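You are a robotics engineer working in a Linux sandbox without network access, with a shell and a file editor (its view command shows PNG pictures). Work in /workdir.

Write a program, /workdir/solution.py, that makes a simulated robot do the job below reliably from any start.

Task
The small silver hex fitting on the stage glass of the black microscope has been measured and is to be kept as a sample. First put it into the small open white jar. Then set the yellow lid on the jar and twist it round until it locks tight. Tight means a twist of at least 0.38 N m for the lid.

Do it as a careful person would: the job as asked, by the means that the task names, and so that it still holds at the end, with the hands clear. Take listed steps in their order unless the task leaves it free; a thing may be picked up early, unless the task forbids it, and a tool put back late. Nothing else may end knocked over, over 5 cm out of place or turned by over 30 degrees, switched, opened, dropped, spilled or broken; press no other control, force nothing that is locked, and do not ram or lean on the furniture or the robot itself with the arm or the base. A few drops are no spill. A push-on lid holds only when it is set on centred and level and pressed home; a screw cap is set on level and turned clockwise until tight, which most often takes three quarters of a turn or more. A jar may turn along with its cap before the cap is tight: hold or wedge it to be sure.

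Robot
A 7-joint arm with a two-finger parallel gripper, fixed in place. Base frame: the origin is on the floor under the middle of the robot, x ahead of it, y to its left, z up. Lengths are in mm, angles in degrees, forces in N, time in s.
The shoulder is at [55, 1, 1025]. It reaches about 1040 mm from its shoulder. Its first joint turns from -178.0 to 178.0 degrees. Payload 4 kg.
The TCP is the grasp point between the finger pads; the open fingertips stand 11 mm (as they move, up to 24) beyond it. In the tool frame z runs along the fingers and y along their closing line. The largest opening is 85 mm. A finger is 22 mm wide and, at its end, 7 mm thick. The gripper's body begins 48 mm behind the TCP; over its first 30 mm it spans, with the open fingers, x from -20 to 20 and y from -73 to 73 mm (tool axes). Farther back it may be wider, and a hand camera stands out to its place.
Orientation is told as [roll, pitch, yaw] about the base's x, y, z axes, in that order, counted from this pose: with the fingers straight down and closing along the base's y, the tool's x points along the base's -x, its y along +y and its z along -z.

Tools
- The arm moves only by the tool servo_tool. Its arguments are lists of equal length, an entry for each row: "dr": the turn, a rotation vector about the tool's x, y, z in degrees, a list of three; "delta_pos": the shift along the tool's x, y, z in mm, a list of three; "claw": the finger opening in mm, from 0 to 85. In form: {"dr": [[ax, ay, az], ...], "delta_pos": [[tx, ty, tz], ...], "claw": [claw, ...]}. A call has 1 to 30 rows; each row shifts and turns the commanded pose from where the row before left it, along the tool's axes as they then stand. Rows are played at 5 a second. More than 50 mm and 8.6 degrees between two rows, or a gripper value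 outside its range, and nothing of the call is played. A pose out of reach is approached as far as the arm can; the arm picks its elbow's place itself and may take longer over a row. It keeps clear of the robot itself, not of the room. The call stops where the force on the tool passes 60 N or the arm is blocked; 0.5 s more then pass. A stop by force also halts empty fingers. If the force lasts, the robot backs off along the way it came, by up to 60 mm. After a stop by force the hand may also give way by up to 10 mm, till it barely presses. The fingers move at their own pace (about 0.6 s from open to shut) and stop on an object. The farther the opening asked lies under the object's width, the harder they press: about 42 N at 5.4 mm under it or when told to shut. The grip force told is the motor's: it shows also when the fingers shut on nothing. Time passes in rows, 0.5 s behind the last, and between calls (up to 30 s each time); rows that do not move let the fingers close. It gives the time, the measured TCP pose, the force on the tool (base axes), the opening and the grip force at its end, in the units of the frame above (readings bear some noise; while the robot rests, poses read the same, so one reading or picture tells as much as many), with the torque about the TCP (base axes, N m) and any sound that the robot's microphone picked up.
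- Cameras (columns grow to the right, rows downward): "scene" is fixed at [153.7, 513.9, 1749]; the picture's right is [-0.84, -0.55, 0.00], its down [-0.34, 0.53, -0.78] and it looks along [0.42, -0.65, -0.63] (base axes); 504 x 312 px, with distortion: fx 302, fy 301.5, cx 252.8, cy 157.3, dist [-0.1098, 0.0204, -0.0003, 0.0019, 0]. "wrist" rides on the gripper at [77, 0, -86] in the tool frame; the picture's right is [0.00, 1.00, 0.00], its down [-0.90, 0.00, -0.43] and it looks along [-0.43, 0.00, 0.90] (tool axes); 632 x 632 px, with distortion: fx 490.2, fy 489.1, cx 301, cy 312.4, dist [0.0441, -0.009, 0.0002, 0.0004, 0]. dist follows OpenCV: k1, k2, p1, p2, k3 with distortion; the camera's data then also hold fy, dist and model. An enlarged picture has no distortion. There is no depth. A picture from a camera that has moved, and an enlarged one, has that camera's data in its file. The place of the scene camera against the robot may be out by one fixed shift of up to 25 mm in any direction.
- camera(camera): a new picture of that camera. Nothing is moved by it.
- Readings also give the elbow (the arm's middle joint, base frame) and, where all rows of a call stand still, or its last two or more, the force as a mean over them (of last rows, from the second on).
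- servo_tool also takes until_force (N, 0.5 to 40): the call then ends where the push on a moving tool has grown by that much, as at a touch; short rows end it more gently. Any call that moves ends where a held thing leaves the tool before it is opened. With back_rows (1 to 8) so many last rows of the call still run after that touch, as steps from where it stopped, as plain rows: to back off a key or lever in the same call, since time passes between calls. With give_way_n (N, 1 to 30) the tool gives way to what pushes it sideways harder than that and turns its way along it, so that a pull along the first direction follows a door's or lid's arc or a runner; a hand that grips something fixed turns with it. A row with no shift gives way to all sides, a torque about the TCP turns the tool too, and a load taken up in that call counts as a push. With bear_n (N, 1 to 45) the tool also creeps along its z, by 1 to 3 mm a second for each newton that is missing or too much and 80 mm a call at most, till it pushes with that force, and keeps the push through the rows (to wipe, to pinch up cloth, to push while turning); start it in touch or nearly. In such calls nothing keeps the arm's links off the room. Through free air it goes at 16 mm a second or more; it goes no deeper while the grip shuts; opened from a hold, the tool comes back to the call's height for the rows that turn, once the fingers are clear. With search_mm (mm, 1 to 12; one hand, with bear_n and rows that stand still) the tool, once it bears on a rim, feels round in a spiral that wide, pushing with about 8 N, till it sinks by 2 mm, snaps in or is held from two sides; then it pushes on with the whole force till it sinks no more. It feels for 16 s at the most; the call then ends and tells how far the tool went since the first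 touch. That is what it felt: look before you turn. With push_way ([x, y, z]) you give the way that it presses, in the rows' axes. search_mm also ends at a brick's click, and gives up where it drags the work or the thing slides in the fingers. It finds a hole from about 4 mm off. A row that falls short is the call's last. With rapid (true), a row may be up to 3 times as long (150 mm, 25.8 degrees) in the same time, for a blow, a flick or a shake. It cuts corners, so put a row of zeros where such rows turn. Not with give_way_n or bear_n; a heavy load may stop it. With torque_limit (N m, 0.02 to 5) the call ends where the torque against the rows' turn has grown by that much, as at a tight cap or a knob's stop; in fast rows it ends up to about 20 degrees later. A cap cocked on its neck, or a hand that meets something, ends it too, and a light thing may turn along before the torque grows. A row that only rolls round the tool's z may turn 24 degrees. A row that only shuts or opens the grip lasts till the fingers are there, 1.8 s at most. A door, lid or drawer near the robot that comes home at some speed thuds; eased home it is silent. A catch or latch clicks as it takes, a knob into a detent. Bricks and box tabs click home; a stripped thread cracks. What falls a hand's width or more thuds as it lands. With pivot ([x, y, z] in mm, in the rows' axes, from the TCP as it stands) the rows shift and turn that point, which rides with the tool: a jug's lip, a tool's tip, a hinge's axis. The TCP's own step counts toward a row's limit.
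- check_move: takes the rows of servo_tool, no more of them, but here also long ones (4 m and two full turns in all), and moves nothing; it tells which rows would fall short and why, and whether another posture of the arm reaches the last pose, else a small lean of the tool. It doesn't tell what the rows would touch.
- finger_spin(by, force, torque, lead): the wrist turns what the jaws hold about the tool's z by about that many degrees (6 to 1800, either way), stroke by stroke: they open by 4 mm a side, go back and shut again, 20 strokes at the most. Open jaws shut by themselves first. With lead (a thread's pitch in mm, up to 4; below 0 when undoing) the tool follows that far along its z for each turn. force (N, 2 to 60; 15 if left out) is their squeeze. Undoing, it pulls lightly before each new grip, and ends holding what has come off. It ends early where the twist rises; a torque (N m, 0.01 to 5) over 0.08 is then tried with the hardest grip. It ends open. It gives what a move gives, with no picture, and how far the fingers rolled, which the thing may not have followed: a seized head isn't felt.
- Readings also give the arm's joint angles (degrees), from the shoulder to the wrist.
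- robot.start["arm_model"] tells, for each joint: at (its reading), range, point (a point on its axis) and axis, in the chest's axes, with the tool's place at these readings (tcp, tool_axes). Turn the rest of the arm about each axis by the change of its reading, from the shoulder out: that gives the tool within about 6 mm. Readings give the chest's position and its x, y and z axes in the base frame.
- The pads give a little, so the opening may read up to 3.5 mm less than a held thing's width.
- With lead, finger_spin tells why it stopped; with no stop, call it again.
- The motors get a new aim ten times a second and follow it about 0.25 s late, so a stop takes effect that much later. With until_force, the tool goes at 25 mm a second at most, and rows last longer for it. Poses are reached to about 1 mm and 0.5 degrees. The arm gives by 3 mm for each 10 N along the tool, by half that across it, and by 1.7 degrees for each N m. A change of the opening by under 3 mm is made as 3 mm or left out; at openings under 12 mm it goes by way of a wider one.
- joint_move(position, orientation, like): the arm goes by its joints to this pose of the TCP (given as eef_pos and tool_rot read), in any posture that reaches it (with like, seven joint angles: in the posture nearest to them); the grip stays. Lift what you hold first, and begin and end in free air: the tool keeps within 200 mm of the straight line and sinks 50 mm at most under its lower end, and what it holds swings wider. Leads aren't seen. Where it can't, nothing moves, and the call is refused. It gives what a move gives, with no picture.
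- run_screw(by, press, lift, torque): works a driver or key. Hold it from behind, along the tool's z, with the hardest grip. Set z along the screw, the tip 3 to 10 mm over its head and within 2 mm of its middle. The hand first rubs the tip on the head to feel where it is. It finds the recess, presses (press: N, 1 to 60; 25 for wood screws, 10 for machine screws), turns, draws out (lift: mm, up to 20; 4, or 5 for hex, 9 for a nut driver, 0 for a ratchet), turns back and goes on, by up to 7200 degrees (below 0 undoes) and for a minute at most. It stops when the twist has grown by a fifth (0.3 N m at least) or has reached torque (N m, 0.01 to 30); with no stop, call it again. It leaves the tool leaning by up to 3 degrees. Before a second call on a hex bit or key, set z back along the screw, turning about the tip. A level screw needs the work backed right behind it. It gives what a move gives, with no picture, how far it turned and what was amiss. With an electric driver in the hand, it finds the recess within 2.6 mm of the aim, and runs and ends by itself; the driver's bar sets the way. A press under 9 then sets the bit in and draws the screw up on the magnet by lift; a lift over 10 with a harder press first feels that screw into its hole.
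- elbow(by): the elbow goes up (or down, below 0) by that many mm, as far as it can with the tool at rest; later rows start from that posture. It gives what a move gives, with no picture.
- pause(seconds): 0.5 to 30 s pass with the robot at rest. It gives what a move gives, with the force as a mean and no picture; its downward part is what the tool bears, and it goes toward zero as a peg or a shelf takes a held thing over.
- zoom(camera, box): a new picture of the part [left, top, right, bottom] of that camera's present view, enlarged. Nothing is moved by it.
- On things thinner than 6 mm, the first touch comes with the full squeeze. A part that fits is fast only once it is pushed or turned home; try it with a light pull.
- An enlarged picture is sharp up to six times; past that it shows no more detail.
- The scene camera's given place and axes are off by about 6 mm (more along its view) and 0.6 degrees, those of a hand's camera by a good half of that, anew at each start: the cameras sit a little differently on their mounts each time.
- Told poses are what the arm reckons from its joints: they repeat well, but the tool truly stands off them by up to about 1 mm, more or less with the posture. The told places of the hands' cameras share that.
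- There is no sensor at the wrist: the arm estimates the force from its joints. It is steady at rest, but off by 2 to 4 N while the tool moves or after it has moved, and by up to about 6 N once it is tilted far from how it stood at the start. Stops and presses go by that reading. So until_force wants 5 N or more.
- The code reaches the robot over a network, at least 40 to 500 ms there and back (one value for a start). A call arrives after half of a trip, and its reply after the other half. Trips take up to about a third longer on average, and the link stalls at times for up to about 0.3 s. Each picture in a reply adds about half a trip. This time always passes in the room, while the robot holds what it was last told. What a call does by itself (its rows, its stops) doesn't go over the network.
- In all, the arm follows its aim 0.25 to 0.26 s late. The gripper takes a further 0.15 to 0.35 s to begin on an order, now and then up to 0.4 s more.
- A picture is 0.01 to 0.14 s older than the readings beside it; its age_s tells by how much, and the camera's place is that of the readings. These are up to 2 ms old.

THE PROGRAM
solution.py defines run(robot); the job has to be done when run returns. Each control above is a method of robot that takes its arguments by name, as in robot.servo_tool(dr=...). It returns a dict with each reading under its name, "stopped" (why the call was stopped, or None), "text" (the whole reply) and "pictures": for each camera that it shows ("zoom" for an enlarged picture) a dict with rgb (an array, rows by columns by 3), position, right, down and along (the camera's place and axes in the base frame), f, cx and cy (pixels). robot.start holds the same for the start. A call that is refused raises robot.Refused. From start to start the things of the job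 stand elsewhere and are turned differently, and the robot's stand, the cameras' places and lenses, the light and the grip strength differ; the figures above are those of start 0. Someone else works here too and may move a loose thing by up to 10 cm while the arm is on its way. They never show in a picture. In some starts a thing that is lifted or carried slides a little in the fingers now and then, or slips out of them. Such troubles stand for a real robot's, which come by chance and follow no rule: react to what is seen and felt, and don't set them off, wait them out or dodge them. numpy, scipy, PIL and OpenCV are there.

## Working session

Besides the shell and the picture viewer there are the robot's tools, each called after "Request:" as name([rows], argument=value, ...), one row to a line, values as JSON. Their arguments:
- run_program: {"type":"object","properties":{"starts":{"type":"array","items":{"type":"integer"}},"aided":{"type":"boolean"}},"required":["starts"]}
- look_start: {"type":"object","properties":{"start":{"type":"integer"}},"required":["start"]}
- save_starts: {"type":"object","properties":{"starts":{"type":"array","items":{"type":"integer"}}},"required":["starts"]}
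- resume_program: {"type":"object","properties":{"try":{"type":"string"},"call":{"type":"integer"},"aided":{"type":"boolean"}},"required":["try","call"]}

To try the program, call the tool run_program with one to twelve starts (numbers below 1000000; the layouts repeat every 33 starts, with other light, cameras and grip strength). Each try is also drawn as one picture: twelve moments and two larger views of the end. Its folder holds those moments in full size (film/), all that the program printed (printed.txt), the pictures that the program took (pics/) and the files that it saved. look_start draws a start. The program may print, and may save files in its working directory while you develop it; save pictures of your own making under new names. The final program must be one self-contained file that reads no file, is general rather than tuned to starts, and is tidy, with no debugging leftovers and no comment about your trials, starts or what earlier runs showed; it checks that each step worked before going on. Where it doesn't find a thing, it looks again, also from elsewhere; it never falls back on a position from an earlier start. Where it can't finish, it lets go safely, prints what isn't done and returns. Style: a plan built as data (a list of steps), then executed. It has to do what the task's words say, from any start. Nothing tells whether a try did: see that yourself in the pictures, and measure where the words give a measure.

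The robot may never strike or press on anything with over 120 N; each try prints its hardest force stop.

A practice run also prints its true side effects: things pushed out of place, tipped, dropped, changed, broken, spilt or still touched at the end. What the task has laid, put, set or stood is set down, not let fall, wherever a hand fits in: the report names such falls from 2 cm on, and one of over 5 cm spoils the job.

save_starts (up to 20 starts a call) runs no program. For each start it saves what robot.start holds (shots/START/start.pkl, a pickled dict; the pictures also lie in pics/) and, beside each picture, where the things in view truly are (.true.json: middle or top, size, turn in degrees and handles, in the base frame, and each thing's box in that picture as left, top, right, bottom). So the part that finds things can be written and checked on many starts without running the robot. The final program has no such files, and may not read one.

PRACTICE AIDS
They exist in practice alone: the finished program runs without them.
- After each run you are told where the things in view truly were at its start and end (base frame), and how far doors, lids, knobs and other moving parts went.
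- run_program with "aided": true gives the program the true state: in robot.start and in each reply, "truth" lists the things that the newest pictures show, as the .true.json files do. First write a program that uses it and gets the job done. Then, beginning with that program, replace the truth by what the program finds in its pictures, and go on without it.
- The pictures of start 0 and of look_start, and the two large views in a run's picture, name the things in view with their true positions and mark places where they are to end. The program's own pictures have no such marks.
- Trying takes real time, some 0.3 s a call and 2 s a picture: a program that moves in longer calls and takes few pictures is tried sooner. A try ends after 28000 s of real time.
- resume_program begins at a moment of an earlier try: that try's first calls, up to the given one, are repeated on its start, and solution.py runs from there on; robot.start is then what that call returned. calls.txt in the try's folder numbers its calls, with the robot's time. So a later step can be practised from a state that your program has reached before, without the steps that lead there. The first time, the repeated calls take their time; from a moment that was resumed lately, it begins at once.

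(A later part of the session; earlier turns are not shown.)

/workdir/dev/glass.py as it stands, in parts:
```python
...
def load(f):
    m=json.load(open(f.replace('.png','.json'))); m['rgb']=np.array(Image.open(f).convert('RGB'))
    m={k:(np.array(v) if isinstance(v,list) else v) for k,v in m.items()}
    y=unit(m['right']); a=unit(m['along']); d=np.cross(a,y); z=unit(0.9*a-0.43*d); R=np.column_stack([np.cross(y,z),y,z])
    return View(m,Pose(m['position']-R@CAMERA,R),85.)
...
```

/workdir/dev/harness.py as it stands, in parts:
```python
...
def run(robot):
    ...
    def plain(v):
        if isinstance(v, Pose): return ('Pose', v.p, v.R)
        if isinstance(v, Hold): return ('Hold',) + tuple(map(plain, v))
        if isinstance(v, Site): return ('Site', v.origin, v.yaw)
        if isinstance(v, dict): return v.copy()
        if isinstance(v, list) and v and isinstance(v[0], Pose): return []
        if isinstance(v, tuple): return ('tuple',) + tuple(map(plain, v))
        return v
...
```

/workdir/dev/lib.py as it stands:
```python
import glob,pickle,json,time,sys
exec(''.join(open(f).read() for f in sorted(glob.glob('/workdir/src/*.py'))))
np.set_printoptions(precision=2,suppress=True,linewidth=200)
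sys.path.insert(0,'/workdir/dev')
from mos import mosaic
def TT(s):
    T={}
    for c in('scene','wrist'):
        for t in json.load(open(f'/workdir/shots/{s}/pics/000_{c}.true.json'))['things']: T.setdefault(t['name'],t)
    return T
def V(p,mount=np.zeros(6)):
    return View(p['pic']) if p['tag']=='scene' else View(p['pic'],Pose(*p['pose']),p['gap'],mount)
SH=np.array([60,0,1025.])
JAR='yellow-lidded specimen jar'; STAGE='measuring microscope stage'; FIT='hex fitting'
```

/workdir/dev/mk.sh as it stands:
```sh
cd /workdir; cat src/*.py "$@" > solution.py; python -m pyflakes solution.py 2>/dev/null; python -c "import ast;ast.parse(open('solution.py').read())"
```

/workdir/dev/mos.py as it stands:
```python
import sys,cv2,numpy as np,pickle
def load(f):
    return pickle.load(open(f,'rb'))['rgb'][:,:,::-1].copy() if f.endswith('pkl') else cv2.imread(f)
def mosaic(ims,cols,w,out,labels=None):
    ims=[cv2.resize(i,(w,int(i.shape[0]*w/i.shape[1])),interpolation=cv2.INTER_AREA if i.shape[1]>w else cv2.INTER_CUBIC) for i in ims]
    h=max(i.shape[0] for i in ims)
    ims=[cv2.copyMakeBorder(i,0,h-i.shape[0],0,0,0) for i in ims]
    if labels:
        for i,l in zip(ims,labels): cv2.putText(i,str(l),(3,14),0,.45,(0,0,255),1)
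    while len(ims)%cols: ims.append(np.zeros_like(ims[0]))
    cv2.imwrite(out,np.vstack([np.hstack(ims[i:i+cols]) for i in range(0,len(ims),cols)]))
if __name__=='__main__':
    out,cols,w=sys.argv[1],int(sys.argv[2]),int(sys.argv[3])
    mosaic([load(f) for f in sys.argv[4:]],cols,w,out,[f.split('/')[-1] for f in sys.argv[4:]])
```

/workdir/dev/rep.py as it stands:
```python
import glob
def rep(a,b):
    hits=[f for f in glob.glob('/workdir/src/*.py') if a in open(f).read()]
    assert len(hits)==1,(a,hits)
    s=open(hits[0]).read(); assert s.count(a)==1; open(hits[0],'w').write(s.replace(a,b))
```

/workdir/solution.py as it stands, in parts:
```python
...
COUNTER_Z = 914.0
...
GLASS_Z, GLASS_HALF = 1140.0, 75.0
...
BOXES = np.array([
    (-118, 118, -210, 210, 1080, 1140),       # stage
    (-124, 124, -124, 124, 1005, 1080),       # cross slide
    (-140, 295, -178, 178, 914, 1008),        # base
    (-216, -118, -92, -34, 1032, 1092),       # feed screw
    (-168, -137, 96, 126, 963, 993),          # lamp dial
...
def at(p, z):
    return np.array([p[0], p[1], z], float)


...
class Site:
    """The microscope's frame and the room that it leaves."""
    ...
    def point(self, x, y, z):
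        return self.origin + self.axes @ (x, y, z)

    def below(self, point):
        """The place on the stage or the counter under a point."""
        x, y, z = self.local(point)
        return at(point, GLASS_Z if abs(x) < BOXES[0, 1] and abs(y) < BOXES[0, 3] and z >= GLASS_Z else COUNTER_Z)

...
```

Request:
run_program(starts=[194])

```text
start 194: the program ran to its end; ended at 480 s after 249 calls; force stops 1, the hardest at 60 N; side effects: none; picture: runs/096_start194/film.png
truly, at the start (base frame, mm): hex fitting middle [768.0, 40.0, 1155.0], turned 116.0 degrees; yellow-lidded specimen jar middle [578.0, 225.0, 943.0], turned 66.0 degrees; measuring microscope lamp dial middle [552.0, 0.0, 978.0], turned to 180.0 degrees (shut 0.0, open 180.0); measuring microscope front feed screw middle [662.0, -134.0, 1062.0], turned to 0.0 degrees (shut -3600.0, open 3600.0); measuring microscope stage middle [736.0, 28.0, 1114.0], slid to 0.0 (shut -20.0, open 20.0); measuring microscope cross slide middle [735.0, 27.0, 1062.0], slid to 0.0 (shut -20.0, open 20.0); lid middle [332.0, 163.0, 921.0], turned -45.0 degrees; measuring microscope head middle [767.0, 60.0, 1423.0], slid to 10.0 (shut 0.0, open 40.0)
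truly, at the end (base frame, mm): yellow-lidded specimen jar middle [584.0, 226.0, 943.0], turned 147.0 degrees; lid middle [584.0, 226.0, 968.0], turned 138.0 degrees; instrument case middle [636.0, 353.0, 944.0], turned -45.0 degrees; measuring microscope lamp dial middle [552.0, 0.0, 978.0], turned to 180.0 degrees (shut 0.0, open 180.0); measuring microscope cross slide middle [735.0, 27.0, 1062.0], slid to 0.0 (shut -20.0, open 20.0); measuring microscope stage middle [736.0, 28.0, 1114.0], slid to 0.0 (shut -20.0, open 20.0); micrometer case middle [262.0, 375.0, 926.0], turned -45.0 degrees; measuring microscope front feed screw middle [662.0, -134.0, 1062.0], turned to 0.0 degrees (shut -3600.0, open 3600.0)
truly, parts that move: measuring microscope lamp dial turns from 0 (shut) to 180 (open) degrees: 180 at the start, 180 to 180 on the way, 180 at the end; measuring microscope front feed screw turns from -3600 (shut) to 3600 (open) degrees: 0 at the start, 0 to 0 on the way, 0 at the end; measuring microscope stage slides from -20 (shut) to 20 (open) mm: 0 at the start, 0 to 0 on the way, 0 at the end; measuring microscope cross slide slides from -20 (shut) to 20 (open) mm: 0 at the start, 0 to 0 on the way, 0 at the end; measuring microscope head slides from 0 (shut) to 40 (open) mm: 10 at the start, 10 to 10 on the way, 10 at the end; digital indicator data button slides from 0 (shut) to 3 (open) mm: -0 at the start, -0 to -0 on the way, -0 at the end; digital indicator power button slides from 0 (shut) to 3 (open) mm: -0 at the start, -0 to -0 on the way, -0 at the end; digital indicator head slides from 0 (shut) to 60 (open) mm: 60 at the start, 60 to 60 on the way, 60 at the end
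wedge the jar: the jar does not meet the base
The lid bore a twist of 0.45 N m.
The lid bore a twist of 0.45 N m.
twist the lid tight: the push on the lid's edge grew too hard
The lid bore a twist of 0.49 N m.
The fitting is in the jar and the lid is tight.
```

```bash
cd /workdir && sh dev/mk.sh dev/harness.py >/dev/null 2>&1; wc -l solution.py
```

```text
1698 solution.py
```

Request:
run_program(starts=[194], aided=true)

```text
start 194: the program ran to its end; ended at 426 s after 145 calls; force stops 0; side effects: none; picture: runs/097_start194/film.png
truly, at the start (base frame, mm): hex fitting middle [768.0, 40.0, 1155.0], turned 116.0 degrees; yellow-lidded specimen jar middle [578.0, 225.0, 943.0], turned 66.0 degrees; measuring microscope lamp dial middle [552.0, 0.0, 978.0], turned to 180.0 degrees (shut 0.0, open 180.0); measuring microscope front feed screw middle [662.0, -134.0, 1062.0], turned to 0.0 degrees (shut -3600.0, open 3600.0); measuring microscope stage middle [736.0, 28.0, 1114.0], slid to 0.0 (shut -20.0, open 20.0); measuring microscope cross slide middle [735.0, 27.0, 1062.0], slid to 0.0 (shut -20.0, open 20.0); lid middle [332.0, 163.0, 921.0], turned -45.0 degrees; measuring microscope head middle [767.0, 60.0, 1423.0], slid to 10.0 (shut 0.0, open 40.0)
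truly, at the end (base frame, mm): hex fitting middle [768.0, 40.0, 1155.0], turned 116.0 degrees; yellow-lidded specimen jar middle [455.0, 222.0, 943.0], turned 65.0 degrees; measuring microscope lamp dial middle [552.0, 0.0, 978.0], turned to 180.0 degrees (shut 0.0, open 180.0); measuring microscope front feed screw middle [662.0, -134.0, 1062.0], turned to 0.0 degrees (shut -3600.0, open 3600.0); lid middle [332.0, 163.0, 921.0], turned -45.0 degrees; measuring microscope cross slide middle [735.0, 27.0, 1062.0], slid to 0.0 (shut -20.0, open 20.0); measuring microscope stage middle [736.0, 28.0, 1114.0], slid to 0.0 (shut -20.0, open 20.0)
truly, parts that move: measuring microscope lamp dial turns from 0 (shut) to 180 (open) degrees: 180 at the start, 180 to 180 on the way, 180 at the end; measuring microscope front feed screw turns from -3600 (shut) to 3600 (open) degrees: 0 at the start, 0 to 0 on the way, 0 at the end; measuring microscope stage slides from -20 (shut) to 20 (open) mm: 0 at the start, 0 to 0 on the way, 0 at the end; measuring microscope cross slide slides from -20 (shut) to 20 (open) mm: 0 at the start, 0 to 0 on the way, 0 at the end; measuring microscope head slides from 0 (shut) to 40 (open) mm: 10 at the start, 10 to 10 on the way, 10 at the end; digital indicator data button slides from 0 (shut) to 3 (open) mm: -0 at the start, -0 to -0 on the way, -0 at the end; digital indicator power button slides from 0 (shut) to 3 (open) mm: -0 at the start, -0 to -0 on the way, -0 at the end; digital indicator head slides from 0 (shut) to 60 (open) mm: 60 at the start, 60 to 60 on the way, 60 at the end
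```

```bash
cd /workdir && python dev/final.py; grep -n "STEP\|glass\|mount_error\|fitting\b.*:\|jar:\|Not done\|Error" runs/097_start194/log.txt | cut -c1-170 | head -70; python -c "
import pickle; print(pickle.load(open('/workdir/dev/sites2.pkl','rb'))[194%33])"
```

```text
1594 lines
2:STEP find the microscope call 0
7:    fit_glass None [0.39] 0.5s
8:    find_glass None [0.39] 1.3s
12:    find_glass None [] 0.5s
16:    find_glass None [] 0.6s
20:    find_glass None [] 0.5s
24:    find_glass None [] 0.6s
28:    find_glass None [] 0.7s
32:    fit_glass [744.8  24.8 -45.3] [0.6] 0.3s
33:    find_glass (array([744.8,  24.8,   0. ]), np.float64(44.7)) [0.6] 0.8s
37:    fit_glass [742.4  25.3 -45.3] [0.6] 0.4s
38:    find_glass (array([742.4,  25.3,   0. ]), np.float64(44.7)) [0.6] 1.1s
39:STEP survey the counter call 25
56:    mount_error [-8.8 -1.2  7.3  0.2  0.2  0.1] [10.0, 1699.0, 0.19, -0.05, 0.42, -0.45, -0.14, 0.01] 2.3s
57:    fit_glass [737.1  28.5  44.7] [0.6] 0.2s
64:STEP make room round the jar call 41
85:STEP find the fitting call 58
185:STEP take the fitting call 137
193:take the fitting: the fitting is not as it was
196:STEP find the fitting call 145
207:_pickle.PicklingError: Can't pickle <class '<run_path>.Pose'>: import of module '<run_path>' failed
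(array([736.,  28.,   0.]), 45)
```

```bash
cd /workdir && sed -n 85,200p runs/097_start194/log.txt | grep -v "servo\|joint" | cut -c1-190
```

```text
STEP find the fitting call 58
62 PIC 16 seek<locate_fitting<action | fit[768, 40, 1155]y116t0 jar[455, 222, 943]y65t0 lid[332, 163, 921]y-45t0
    pick_out_fitting None [0.35] 3.9s
66 PIC 17 seek<locate_fitting<action | fit[768, 40, 1155]y116t0 jar[455, 222, 943]y65t0 lid[332, 163, 921]y-45t0
    pick_out_fitting None [0.35] 4.5s
71 PIC 18 seek<locate_fitting<action | fit[768, 40, 1155]y116t0 jar[455, 222, 943]y65t0 lid[332, 163, 921]y-45t0
    pick_out_fitting None [0.35] 3.9s
75 PIC 19 seek<locate_fitting<action | fit[768, 40, 1155]y116t0 jar[455, 222, 943]y65t0 lid[332, 163, 921]y-45t0
    pick_out_fitting None [0.35] 5.6s
78 PIC 20 seek<locate_fitting<action | fit[768, 40, 1155]y116t0 jar[455, 222, 943]y65t0 lid[332, 163, 921]y-45t0
    pick_out_fitting None [0.35] 6.8s
83 PIC 21 seek<locate_fitting<action | fit[768, 40, 1155]y116t0 jar[455, 222, 943]y65t0
    pick_out_fitting None [0.35] 3.9s
88 PIC 22 seek<locate_fitting<action | fit[768, 40, 1155]y116t0 jar[455, 222, 943]y65t0 lid[332, 163, 921]y-45t0
    pick_out_fitting None [0.35] 4.0s
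91 PIC 23 seek<locate_fitting<action | fit[768, 40, 1155]y116t0 jar[455, 222, 943]y65t0 lid[332, 163, 921]y-45t0
    pick_out_fitting None [0.35] 6.0s
94 PIC 24 seek<locate_fitting<action | fit[768, 40, 1155]y116t0 jar[455, 222, 943]y65t0 lid[332, 163, 921]y-45t0
    pick_out_fitting None [0.35] 3.7s
97 PIC 25 seek<locate_fitting<action | fit[768, 40, 1155]y116t0 jar[455, 222, 943]y65t0 lid[332, 163, 921]y-45t0
    pick_out_fitting None [0.35] 3.8s
102 PIC 26 seek<locate_fitting<action | fit[768, 40, 1155]y116t0 jar[455, 222, 943]y65t0 lid[332, 163, 921]y-45t0
    pick_out_fitting None [0.35] 4.0s
107 PIC 27 seek<locate_fitting<action | fit[768, 40, 1155]y116t0 jar[455, 222, 943]y65t0 lid[332, 163, 921]y-45t0
    pick_out_fitting None [0.35] 5.5s
111 PIC 28 seek<locate_fitting<action | fit[768, 40, 1155]y116t0 jar[455, 222, 943]y65t0 lid[332, 163, 921]y-45t0
    pick_out_fitting None [0.35] 6.5s
114 PIC 29 seek<locate_fitting<action | fit[768, 40, 1155]y116t0 jar[455, 222, 943]y65t0 lid[332, 163, 921]y-45t0
    pick_out_fitting None [0.35] 5.6s
119 PIC 30 seek<locate_fitting<action | fit[768, 40, 1155]y116t0 jar[455, 222, 943]y65t0
    pick_out_fitting None [0.35] 4.3s
124 PIC 31 seek<locate_fitting<action | fit[768, 40, 1155]y116t0 jar[455, 222, 943]y65t0 lid[332, 163, 921]y-45t0
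    pick_out_fitting None [0.35] 4.4s
127 PIC 32 seek<locate_fitting<action | fit[768, 40, 1155]y116t0 jar[455, 222, 943]y65t0 lid[332, 163, 921]y-45t0
    pick_out_fitting None [0.35] 4.1s
130 PIC 33 seek<locate_fitting<action | fit[768, 40, 1155]y116t0 jar[455, 222, 943]y65t0 lid[332, 163, 921]y-45t0
    pick_out_fitting None [0.35] 4.1s
133 PIC 34 seek<locate_fitting<action | fit[768, 40, 1155]y116t0 jar[455, 222, 943]y65t0 lid[332, 163, 921]y-45t0
    pick_out_fitting None [0.35] 4.1s
137 PIC 35 seek<locate_fitting<action | fit[768, 40, 1155]y116t0 jar[455, 222, 943]y65t0 lid[332, 163, 921]y-45t0
    pick_out_fitting (array([515.6,  23.8, 926.2]), 'axis', array([-31.6, -46.9])) [0.36] 5.1s
STEP take the fitting call 137
143 PIC 36 grasp_fitting<take_fitting<action | fit[768, 40, 1155]y116t0 jar[455, 222, 943]y65t0 lid[332, 163, 921]y-45t0
    find_fitting None [0.03, 180.0] 0.4s
take the fitting: the fitting is not as it was
STEP find the fitting call 145
Traceback (most recent call last):
  File "solution.py", line 1696, in run
    try: _run(Spy())
         ~~~~^^^^^^^
```

```bash
cd /workdir && python - <<'E'
exec(open('dev/lib.py').read())
ys=np.arange(-50,50,1/6); bad=[y for y in ys if (lambda S:S.below(S.point(0,0,GLASS_Z))[2]<GLASS_Z)(Site((737.1,28.5),y))]
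print(len(bad),'of',len(ys),np.round(bad,1)[:40])
E
grep -n "GLASS_Z" solution.py | grep -n ">=\|<=\|< \|> " | cut -c1-170; grep -n "[<>]=\? *\(COUNTER_Z\|RIM_Z\|CLUTTER_Z\|CAPPED_Z\|BEFORE_BASE\|BESIDE\)" solution.py | cut -c1-170
```

```text
125 of 600 [-49.5 -49.  -47.3 -47.2 -45.8 -45.7 -42.7 -42.3 -40.5 -40.3 -39.7 -39.2 -38.8 -38.7 -38.3 -38.  -37.7 -37.3 -36.7 -36.3 -36.2 -34.3 -33.2 -32.7 -31.3 -29.7 -29.3 -29.  -28.8 -28.7 -28.3 -28.2 -27.8
 -27.  -25.5 -24.7 -24.3 -24.  -23.7 -23.3]
2:252:        return at(point, GLASS_Z if abs(x) < BOXES[0, 1] and abs(y) < BOXES[0, 3] and z >= GLASS_Z else COUNTER_Z)
3:268:        places = places[(abs(x) < BOXES[0, 1] - 8) & (abs(y) < BOXES[0, 3] - 8) if near[2] >= GLASS_Z
9:959:            tilt = as_held if self.held else 65 if target[2] >= GLASS_Z else 15
12:1301:        if near[2] >= GLASS_Z:
1063:        return any(apart(point, self.jar) < JAR_R + 6 for point in sight if point[2] < RIM_Z + 5)
1206:        if min(start[1], end[1]) < BEFORE_BASE:
1259:            return self.tight or self.site.local(self.jar)[1] < BEFORE_BASE or self.room_to_hold(self.jar) > 0.2
1269:        others = [other for other in self.others("jar") if other[2] < CLUTTER_Z]
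1431:        if touched and self.thing.p[2] > RIM_Z + 2:
1434:        if not touched or self.thing.p[2] > RIM_Z + 2 and not self.jar_comes_along():
1551:        if self.site.local(self.jar)[1] < BEFORE_BASE:
```

```bash
cd /workdir && python - <<'E'
exec(open('dev/rep.py').read())
rep('''        return at(point, GLASS_Z if abs(x) < BOXES[0, 1] and abs(y) < BOXES[0, 3] and z >= GLASS_Z else COUNTER_Z)
''','''        return at(point, GLASS_Z if abs(x) < BOXES[0, 1] and abs(y) < BOXES[0, 3] and z > GLASS_Z - 5 else COUNTER_Z)
''')
s=open('dev/harness.py').read()
s=s.replace("if isinstance(v, list) and v and isinstance(v[0], Pose): return []","if isinstance(v, list): return [] if v and isinstance(v[0], Pose) else list(v)")
open('dev/harness.py','w').write(s)
E
python - <<'E'
exec(open('/workdir/dev/lib.py').read())
print(sum((lambda S:S.below(S.point(0,0,GLASS_Z))[2]<GLASS_Z)(Site((737.1,28.5),y)) for y in np.arange(-50,50,1/6)))
E
python dev/final.py; cp solution.py dev/solution_v098.py
```

```text
0
1594 lines
```

Request:
run_program(starts=[227,205,200,219,223,229])

```text
start 227: the program ran to its end; ended at 470 s after 269 calls; force stops 2, the hardest at 60 N; side effects: none; picture: runs/098_start227/film.png
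truly, at the start (base frame, mm): hex fitting middle [768.0, 40.0, 1155.0], turned 116.0 degrees; yellow-lidded specimen jar middle [578.0, 225.0, 943.0], turned 66.0 degrees; measuring microscope lamp dial middle [552.0, 0.0, 978.0], turned to 180.0 degrees (shut 0.0, open 180.0); measuring microscope front feed screw middle [662.0, -134.0, 1062.0], turned to 0.0 degrees (shut -3600.0, open 3600.0); measuring microscope stage middle [736.0, 28.0, 1114.0], slid to 0.0 (shut -20.0, open 20.0); measuring microscope cross slide middle [735.0, 27.0, 1062.0], slid to 0.0 (shut -20.0, open 20.0); lid middle [332.0, 163.0, 921.0], turned -45.0 degrees; measuring microscope head middle [767.0, 60.0, 1423.0], slid to 10.0 (shut 0.0, open 40.0)
truly, at the end (base frame, mm): yellow-lidded specimen jar middle [578.0, 227.0, 943.0], turned 163.0 degrees; lid middle [578.0, 227.0, 968.0], turned 157.0 degrees; instrument case middle [636.0, 353.0, 944.0], turned -45.0 degrees; measuring microscope lamp dial middle [552.0, 0.0, 978.0], turned to 180.0 degrees (shut 0.0, open 180.0); measuring microscope stage middle [736.0, 28.0, 1114.0], slid to 0.0 (shut -20.0, open 20.0); instrument case middle [460.0, 460.0, 927.0], turned -48.0 degrees; micrometer case middle [262.0, 375.0, 926.0], turned -45.0 degrees; outside micrometer middle [265.0, 371.0, 935.0], turned -45.0 degrees; measuring microscope head middle [767.0, 60.0, 1423.0], slid to 10.0 (shut 0.0, open 40.0)
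truly, parts that move: measuring microscope lamp dial turns from 0 (shut) to 180 (open) degrees: 180 at the start, 180 to 180 on the way, 180 at the end; measuring microscope front feed screw turns from -3600 (shut) to 3600 (open) degrees: 0 at the start, 0 to 0 on the way, 0 at the end; measuring microscope stage slides from -20 (shut) to 20 (open) mm: 0 at the start, 0 to 0 on the way, 0 at the end; measuring microscope cross slide slides from -20 (shut) to 20 (open) mm: 0 at the start, 0 to 0 on the way, 0 at the end; measuring microscope head slides from 0 (shut) to 40 (open) mm: 10 at the start, 10 to 10 on the way, 10 at the end; digital indicator data button slides from 0 (shut) to 3 (open) mm: -0 at the start, -0 to -0 on the way, -0 at the end; digital indicator power button slides from 0 (shut) to 3 (open) mm: -0 at the start, -0 to -0 on the way, -0 at the end; digital indicator head slides from 0 (shut) to 60 (open) mm: 60 at the start, 60 to 60 on the way, 60 at the end
make room round the jar: the arm did not get there (stopped in row 8: the held thing left the tool; the commanded pose is now the measured one)
put the fitting into the jar: the jar is not where it was
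The lid bore a twist of 0.47 N m.
twist the lid tight: the push on the lid's edge grew too hard
The lid bore a twist of 0.49 N m.
twist the lid tight: the push on the lid's edge grew too hard
The lid bore a twist of 0.50 N m.
The fitting is in the jar and the lid is tight.

start 205: the program ran to its end; ended at 384 s after 199 calls; force stops 0; side effects: none; picture: runs/098_start205/film.png
truly, at the start (base frame, mm): hex fitting middle [639.0, 37.0, 1155.0], turned -128.0 degrees; yellow-lidded specimen jar middle [409.0, 467.0, 943.0], turned 63.0 degrees; measuring microscope lamp dial middle [441.0, 160.0, 978.0], turned to 180.0 degrees (shut 0.0, open 180.0); measuring microscope stage middle [590.0, 49.0, 1114.0], slid to 0.0 (shut -20.0, open 20.0); measuring microscope front feed screw middle [424.0, -13.0, 1062.0], turned to 0.0 degrees (shut -3600.0, open 3600.0); measuring microscope cross slide middle [589.0, 50.0, 1062.0], slid to 0.0 (shut -20.0, open 20.0); lid middle [495.0, 470.0, 921.0], turned -90.0 degrees; third counter unit shallow drawer middle [530.0, 405.0, 766.0], slid to 0.0 (shut 0.0, open 394.0); measuring microscope head middle [635.0, 50.0, 1423.0], slid to 10.0 (shut 0.0, open 40.0)
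truly, at the end (base frame, mm): yellow-lidded specimen jar middle [410.0, 467.0, 943.0], turned -134.0 degrees; lid middle [410.0, 468.0, 968.0], turned -165.0 degrees; micrometer case middle [595.0, 670.0, 926.0], turned -90.0 degrees; outside micrometer middle [595.0, 665.0, 935.0], turned -90.0 degrees
truly, parts that move: measuring microscope lamp dial turns from 0 (shut) to 180 (open) degrees: 180 at the start, 180 to 180 on the way, 180 at the end; measuring microscope stage slides from -20 (shut) to 20 (open) mm: 0 at the start, 0 to 0 on the way, 0 at the end; measuring microscope front feed screw turns from -3600 (shut) to 3600 (open) degrees: 0 at the start, 0 to 0 on the way, 0 at the end; measuring microscope cross slide slides from -20 (shut) to 20 (open) mm: 0 at the start, 0 to 0 on the way, 0 at the end; third counter unit shallow drawer slides from 0 (shut) to 394 (open) mm: 0 at the start, 0 to 0 on the way, 0 at the end; measuring microscope head slides from 0 (shut) to 40 (open) mm: 10 at the start, 10 to 10 on the way, 10 at the end; measuring microscope side feed screw turns from -3600 (shut) to 3600 (open) degrees: 0 at the start, 0 to 0 on the way, 0 at the end; measuring microscope focus screw turns from 0 (shut) to 1440 (open) degrees: 360 at the start, 360 to 360 on the way, 360 at the end
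put the fitting into the jar: the jar is not where it was
The lid bore a twist of 0.47 N m.
The lid bore a twist of 0.59 N m.
The lid bore a twist of 0.51 N m.
The fitting is in the jar and the lid is tight.

start 200: the program ran to its end; ended at 320 s after 197 calls; force stops 0; side effects: none; picture: runs/098_start200/film.png
truly, at the start (base frame, mm): hex fitting middle [328.0, -718.0, 1155.0], turned -107.0 degrees; yellow-lidded specimen jar middle [424.0, -482.0, 943.0], turned 18.0 degrees
truly, at the end (base frame, mm): yellow-lidded specimen jar middle [432.0, -474.0, 943.0], turned 60.0 degrees; lid middle [432.0, -473.0, 968.0], turned 104.0 degrees; measuring microscope lamp dial middle [354.0, -552.0, 978.0], turned to 180.0 degrees (shut 0.0, open 180.0); measuring microscope cross slide middle [381.0, -735.0, 1062.0], slid to 0.0 (shut -20.0, open 20.0); measuring microscope stage middle [381.0, -736.0, 1114.0], slid to 0.0 (shut -20.0, open 20.0); third counter unit shallow drawer middle [591.0, -442.0, 766.0], slid to 0.0 (shut 0.0, open 394.0); instrument case middle [759.0, -632.0, 944.0], turned -135.0 degrees; micrometer case middle [781.0, -257.0, 926.0], turned -135.0 degrees; outside micrometer middle [777.0, -261.0, 935.0], turned -135.0 degrees; instrument case middle [865.0, -455.0, 927.0], turned -138.0 degrees
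truly, parts that move: measuring microscope lamp dial turns from 0 (shut) to 180 (open) degrees: 180 at the start, 180 to 180 on the way, 180 at the end; third counter unit shallow drawer slides from 0 (shut) to 394 (open) mm: 0 at the start, 0 to 0 on the way, 0 at the end; measuring microscope cross slide slides from -20 (shut) to 20 (open) mm: 0 at the start, 0 to 0 on the way, 0 at the end; measuring microscope stage slides from -20 (shut) to 20 (open) mm: 0 at the start, 0 to 0 on the way, 0 at the end; measuring microscope front feed screw turns from -3600 (shut) to 3600 (open) degrees: 0 at the start, 0 to 0 on the way, 0 at the end; fourth counter unit shallow drawer slides from 0 (shut) to 394 (open) mm: 0 at the start, 0 to 0 on the way, 0 at the end; measuring microscope head slides from 0 (shut) to 40 (open) mm: 10 at the start, 10 to 10 on the way, 10 at the end; measuring microscope side feed screw turns from -3600 (shut) to 3600 (open) degrees: 0 at the start, 0 to 0 on the way, 0 at the end
The lid bore a twist of 0.51 N m.
The lid bore a twist of 0.56 N m.
The lid bore a twist of 0.60 N m.
The fitting is in the jar and the lid is tight.

start 219: the program ran to its end; ended at 380 s after 199 calls; force stops 0; side effects: none; picture: runs/098_start219/film.png
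truly, at the start (base frame, mm): hex fitting middle [705.0, 197.0, 1155.0], turned -68.0 degrees; yellow-lidded specimen jar middle [400.0, 348.0, 943.0], turned -2.0 degrees; measuring microscope lamp dial middle [481.0, 142.0, 978.0], turned to 180.0 degrees (shut 0.0, open 180.0); measuring microscope front feed screw middle [591.0, 8.0, 1062.0], turned to 0.0 degrees (shut -3600.0, open 3600.0); measuring microscope stage middle [665.0, 169.0, 1114.0], slid to 0.0 (shut -20.0, open 20.0); measuring microscope cross slide middle [664.0, 169.0, 1062.0], slid to 0.0 (shut -20.0, open 20.0); lid middle [265.0, 364.0, 921.0], turned -45.0 degrees
truly, at the end (base frame, mm): yellow-lidded specimen jar middle [400.0, 349.0, 943.0], turned 130.0 degrees; lid middle [400.0, 349.0, 968.0], turned -174.0 degrees; measuring microscope stage middle [665.0, 169.0, 1114.0], slid to 0.0 (shut -20.0, open 20.0); instrument case middle [569.0, 555.0, 944.0], turned -45.0 degrees; micrometer case middle [194.0, 576.0, 926.0], turned -45.0 degrees; measuring microscope front feed screw middle [591.0, 8.0, 1062.0], turned to 0.0 degrees (shut -3600.0, open 3600.0); instrument case middle [392.0, 661.0, 927.0], turned -48.0 degrees
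truly, parts that move: measuring microscope lamp dial turns from 0 (shut) to 180 (open) degrees: 180 at the start, 180 to 180 on the way, 180 at the end; measuring microscope front feed screw turns from -3600 (shut) to 3600 (open) degrees: 0 at the start, 0 to 0 on the way, 0 at the end; measuring microscope stage slides from -20 (shut) to 20 (open) mm: 0 at the start, 0 to 0 on the way, 0 at the end; measuring microscope cross slide slides from -20 (shut) to 20 (open) mm: 0 at the start, 0 to 0 on the way, 0 at the end; measuring microscope head slides from 0 (shut) to 40 (open) mm: 10 at the start, 10 to 10 on the way, 10 at the end; measuring microscope side feed screw turns from -3600 (shut) to 3600 (open) degrees: 0 at the start, 0 to 0 on the way, 0 at the end; fourth counter unit shallow drawer slides from 0 (shut) to 394 (open) mm: 0 at the start, 0 to 0 on the way, 0 at the end
The lid bore a twist of 0.44 N m.
The lid bore a twist of 0.50 N m.
The lid bore a twist of 0.53 N m.
The fitting is in the jar and the lid is tight.

start 223: the program ran to its end; ended at 355 s after 213 calls; force stops 0; side effects: none; picture: runs/098_start223/film.png
truly, at the start (base frame, mm): hex fitting middle [342.0, -761.0, 1155.0], turned -101.0 degrees; yellow-lidded specimen jar middle [389.0, -481.0, 943.0], turned 94.0 degrees; lid middle [496.0, -282.0, 921.0], turned -135.0 degrees
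truly, at the end (base frame, mm): yellow-lidded specimen jar middle [396.0, -474.0, 943.0], turned -132.0 degrees; lid middle [396.0, -474.0, 968.0], turned -169.0 degrees; measuring microscope lamp dial middle [283.0, -552.0, 978.0], turned to 180.0 degrees (shut 0.0, open 180.0); measuring microscope cross slide middle [310.0, -735.0, 1062.0], slid to 0.0 (shut -20.0, open 20.0); measuring microscope stage middle [311.0, -736.0, 1114.0], slid to 0.0 (shut -20.0, open 20.0); third counter unit shallow drawer middle [520.0, -442.0, 766.0], slid to 0.0 (shut 0.0, open 394.0); instrument case middle [687.0, -586.0, 944.0], turned -135.0 degrees; micrometer case middle [708.0, -211.0, 926.0], turned -135.0 degrees; outside micrometer middle [704.0, -215.0, 935.0], turned -135.0 degrees; instrument case middle [793.0, -409.0, 927.0], turned -138.0 degrees
truly, parts that move: measuring microscope front feed screw turns from -3600 (shut) to 3600 (open) degrees: 0 at the start, 0 to 0 on the way, 0 at the end; measuring microscope lamp dial turns from 0 (shut) to 180 (open) degrees: 180 at the start, 180 to 180 on the way, 180 at the end; third counter unit shallow drawer slides from 0 (shut) to 394 (open) mm: 0 at the start, 0 to 0 on the way, 0 at the end; measuring microscope cross slide slides from -20 (shut) to 20 (open) mm: 0 at the start, 0 to 0 on the way, 0 at the end; measuring microscope stage slides from -20 (shut) to 20 (open) mm: 0 at the start, 0 to 0 on the way, 0 at the end; fourth counter unit shallow drawer slides from 0 (shut) to 394 (open) mm: 0 at the start, 0 to 0 on the way, 0 at the end; measuring microscope head slides from 0 (shut) to 40 (open) mm: 10 at the start, 10 to 10 on the way, 10 at the end; measuring microscope side feed screw turns from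 -3600 (shut) to 3600 (open) degrees: 0 at the start, 0 to 0 on the way, 0 at the end
put the fitting into the jar: the jar is not where it was
The lid bore a twist of 0.43 N m.
The lid bore a twist of 0.50 N m.
The lid bore a twist of 0.53 N m.
The fitting is in the jar and the lid is tight.

start 229: the program ran to its end; ended at 387 s after 188 calls; force stops 0; side effects: none; picture: runs/098_start229/film.png
truly, at the start (base frame, mm): hex fitting middle [620.0, -166.0, 1155.0], turned -71.0 degrees; yellow-lidded specimen jar middle [469.0, 227.0, 943.0], turned 124.0 degrees; measuring microscope lamp dial middle [491.0, -90.0, 978.0], turned to 180.0 degrees (shut 0.0, open 180.0); measuring microscope stage middle [640.0, -201.0, 1114.0], slid to 0.0 (shut -20.0, open 20.0); measuring microscope front feed screw middle [474.0, -263.0, 1062.0], turned to 0.0 degrees (shut -3600.0, open 3600.0); measuring microscope cross slide middle [639.0, -200.0, 1062.0], slid to 0.0 (shut -20.0, open 20.0); measuring microscope head middle [685.0, -200.0, 1423.0], slid to 10.0 (shut 0.0, open 40.0); measuring microscope side feed screw middle [643.0, -466.0, 1124.0], turned to 0.0 degrees (shut -3600.0, open 3600.0)
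truly, at the end (base frame, mm): yellow-lidded specimen jar middle [469.0, 226.0, 943.0], turned -115.0 degrees; lid middle [469.0, 226.0, 968.0], turned 140.0 degrees; measuring microscope lamp dial middle [491.0, -90.0, 978.0], turned to 180.0 degrees (shut 0.0, open 180.0); micrometer case middle [550.0, 525.0, 926.0], turned -90.0 degrees; instrument case middle [800.0, 245.0, 944.0], turned -90.0 degrees; instrument case middle [749.0, 445.0, 927.0], turned -92.0 degrees; measuring microscope cross slide middle [639.0, -200.0, 1062.0], slid to 0.0 (shut -20.0, open 20.0); measuring microscope stage middle [640.0, -201.0, 1114.0], slid to 0.0 (shut -20.0, open 20.0)
truly, parts that move: measuring microscope lamp dial turns from 0 (shut) to 180 (open) degrees: 180 at the start, 180 to 180 on the way, 180 at the end; measuring microscope stage slides from -20 (shut) to 20 (open) mm: 0 at the start, 0 to 0 on the way, 0 at the end; measuring microscope front feed screw turns from -3600 (shut) to 3600 (open) degrees: 0 at the start, 0 to 0 on the way, 0 at the end; measuring microscope cross slide slides from -20 (shut) to 20 (open) mm: 0 at the start, 0 to 0 on the way, 0 at the end; measuring microscope head slides from 0 (shut) to 40 (open) mm: 10 at the start, 10 to 10 on the way, 10 at the end; measuring microscope side feed screw turns from -3600 (shut) to 3600 (open) degrees: 0 at the start, 0 to 0 on the way, 0 at the end; third counter unit shallow drawer slides from 0 (shut) to 394 (open) mm: 0 at the start, 0 to 0 on the way, 0 at the end; fourth counter unit shallow drawer slides from 0 (shut) to 394 (open) mm: 0 at the start, 0 to 0 on the way, 0 at the end
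The lid bore a twist of 0.35 N m.
The lid bore a twist of 0.51 N m.
The lid bore a twist of 0.49 N m.
The lid bore a twist of 0.50 N m.
The fitting is in the jar and the lid is tight.
```

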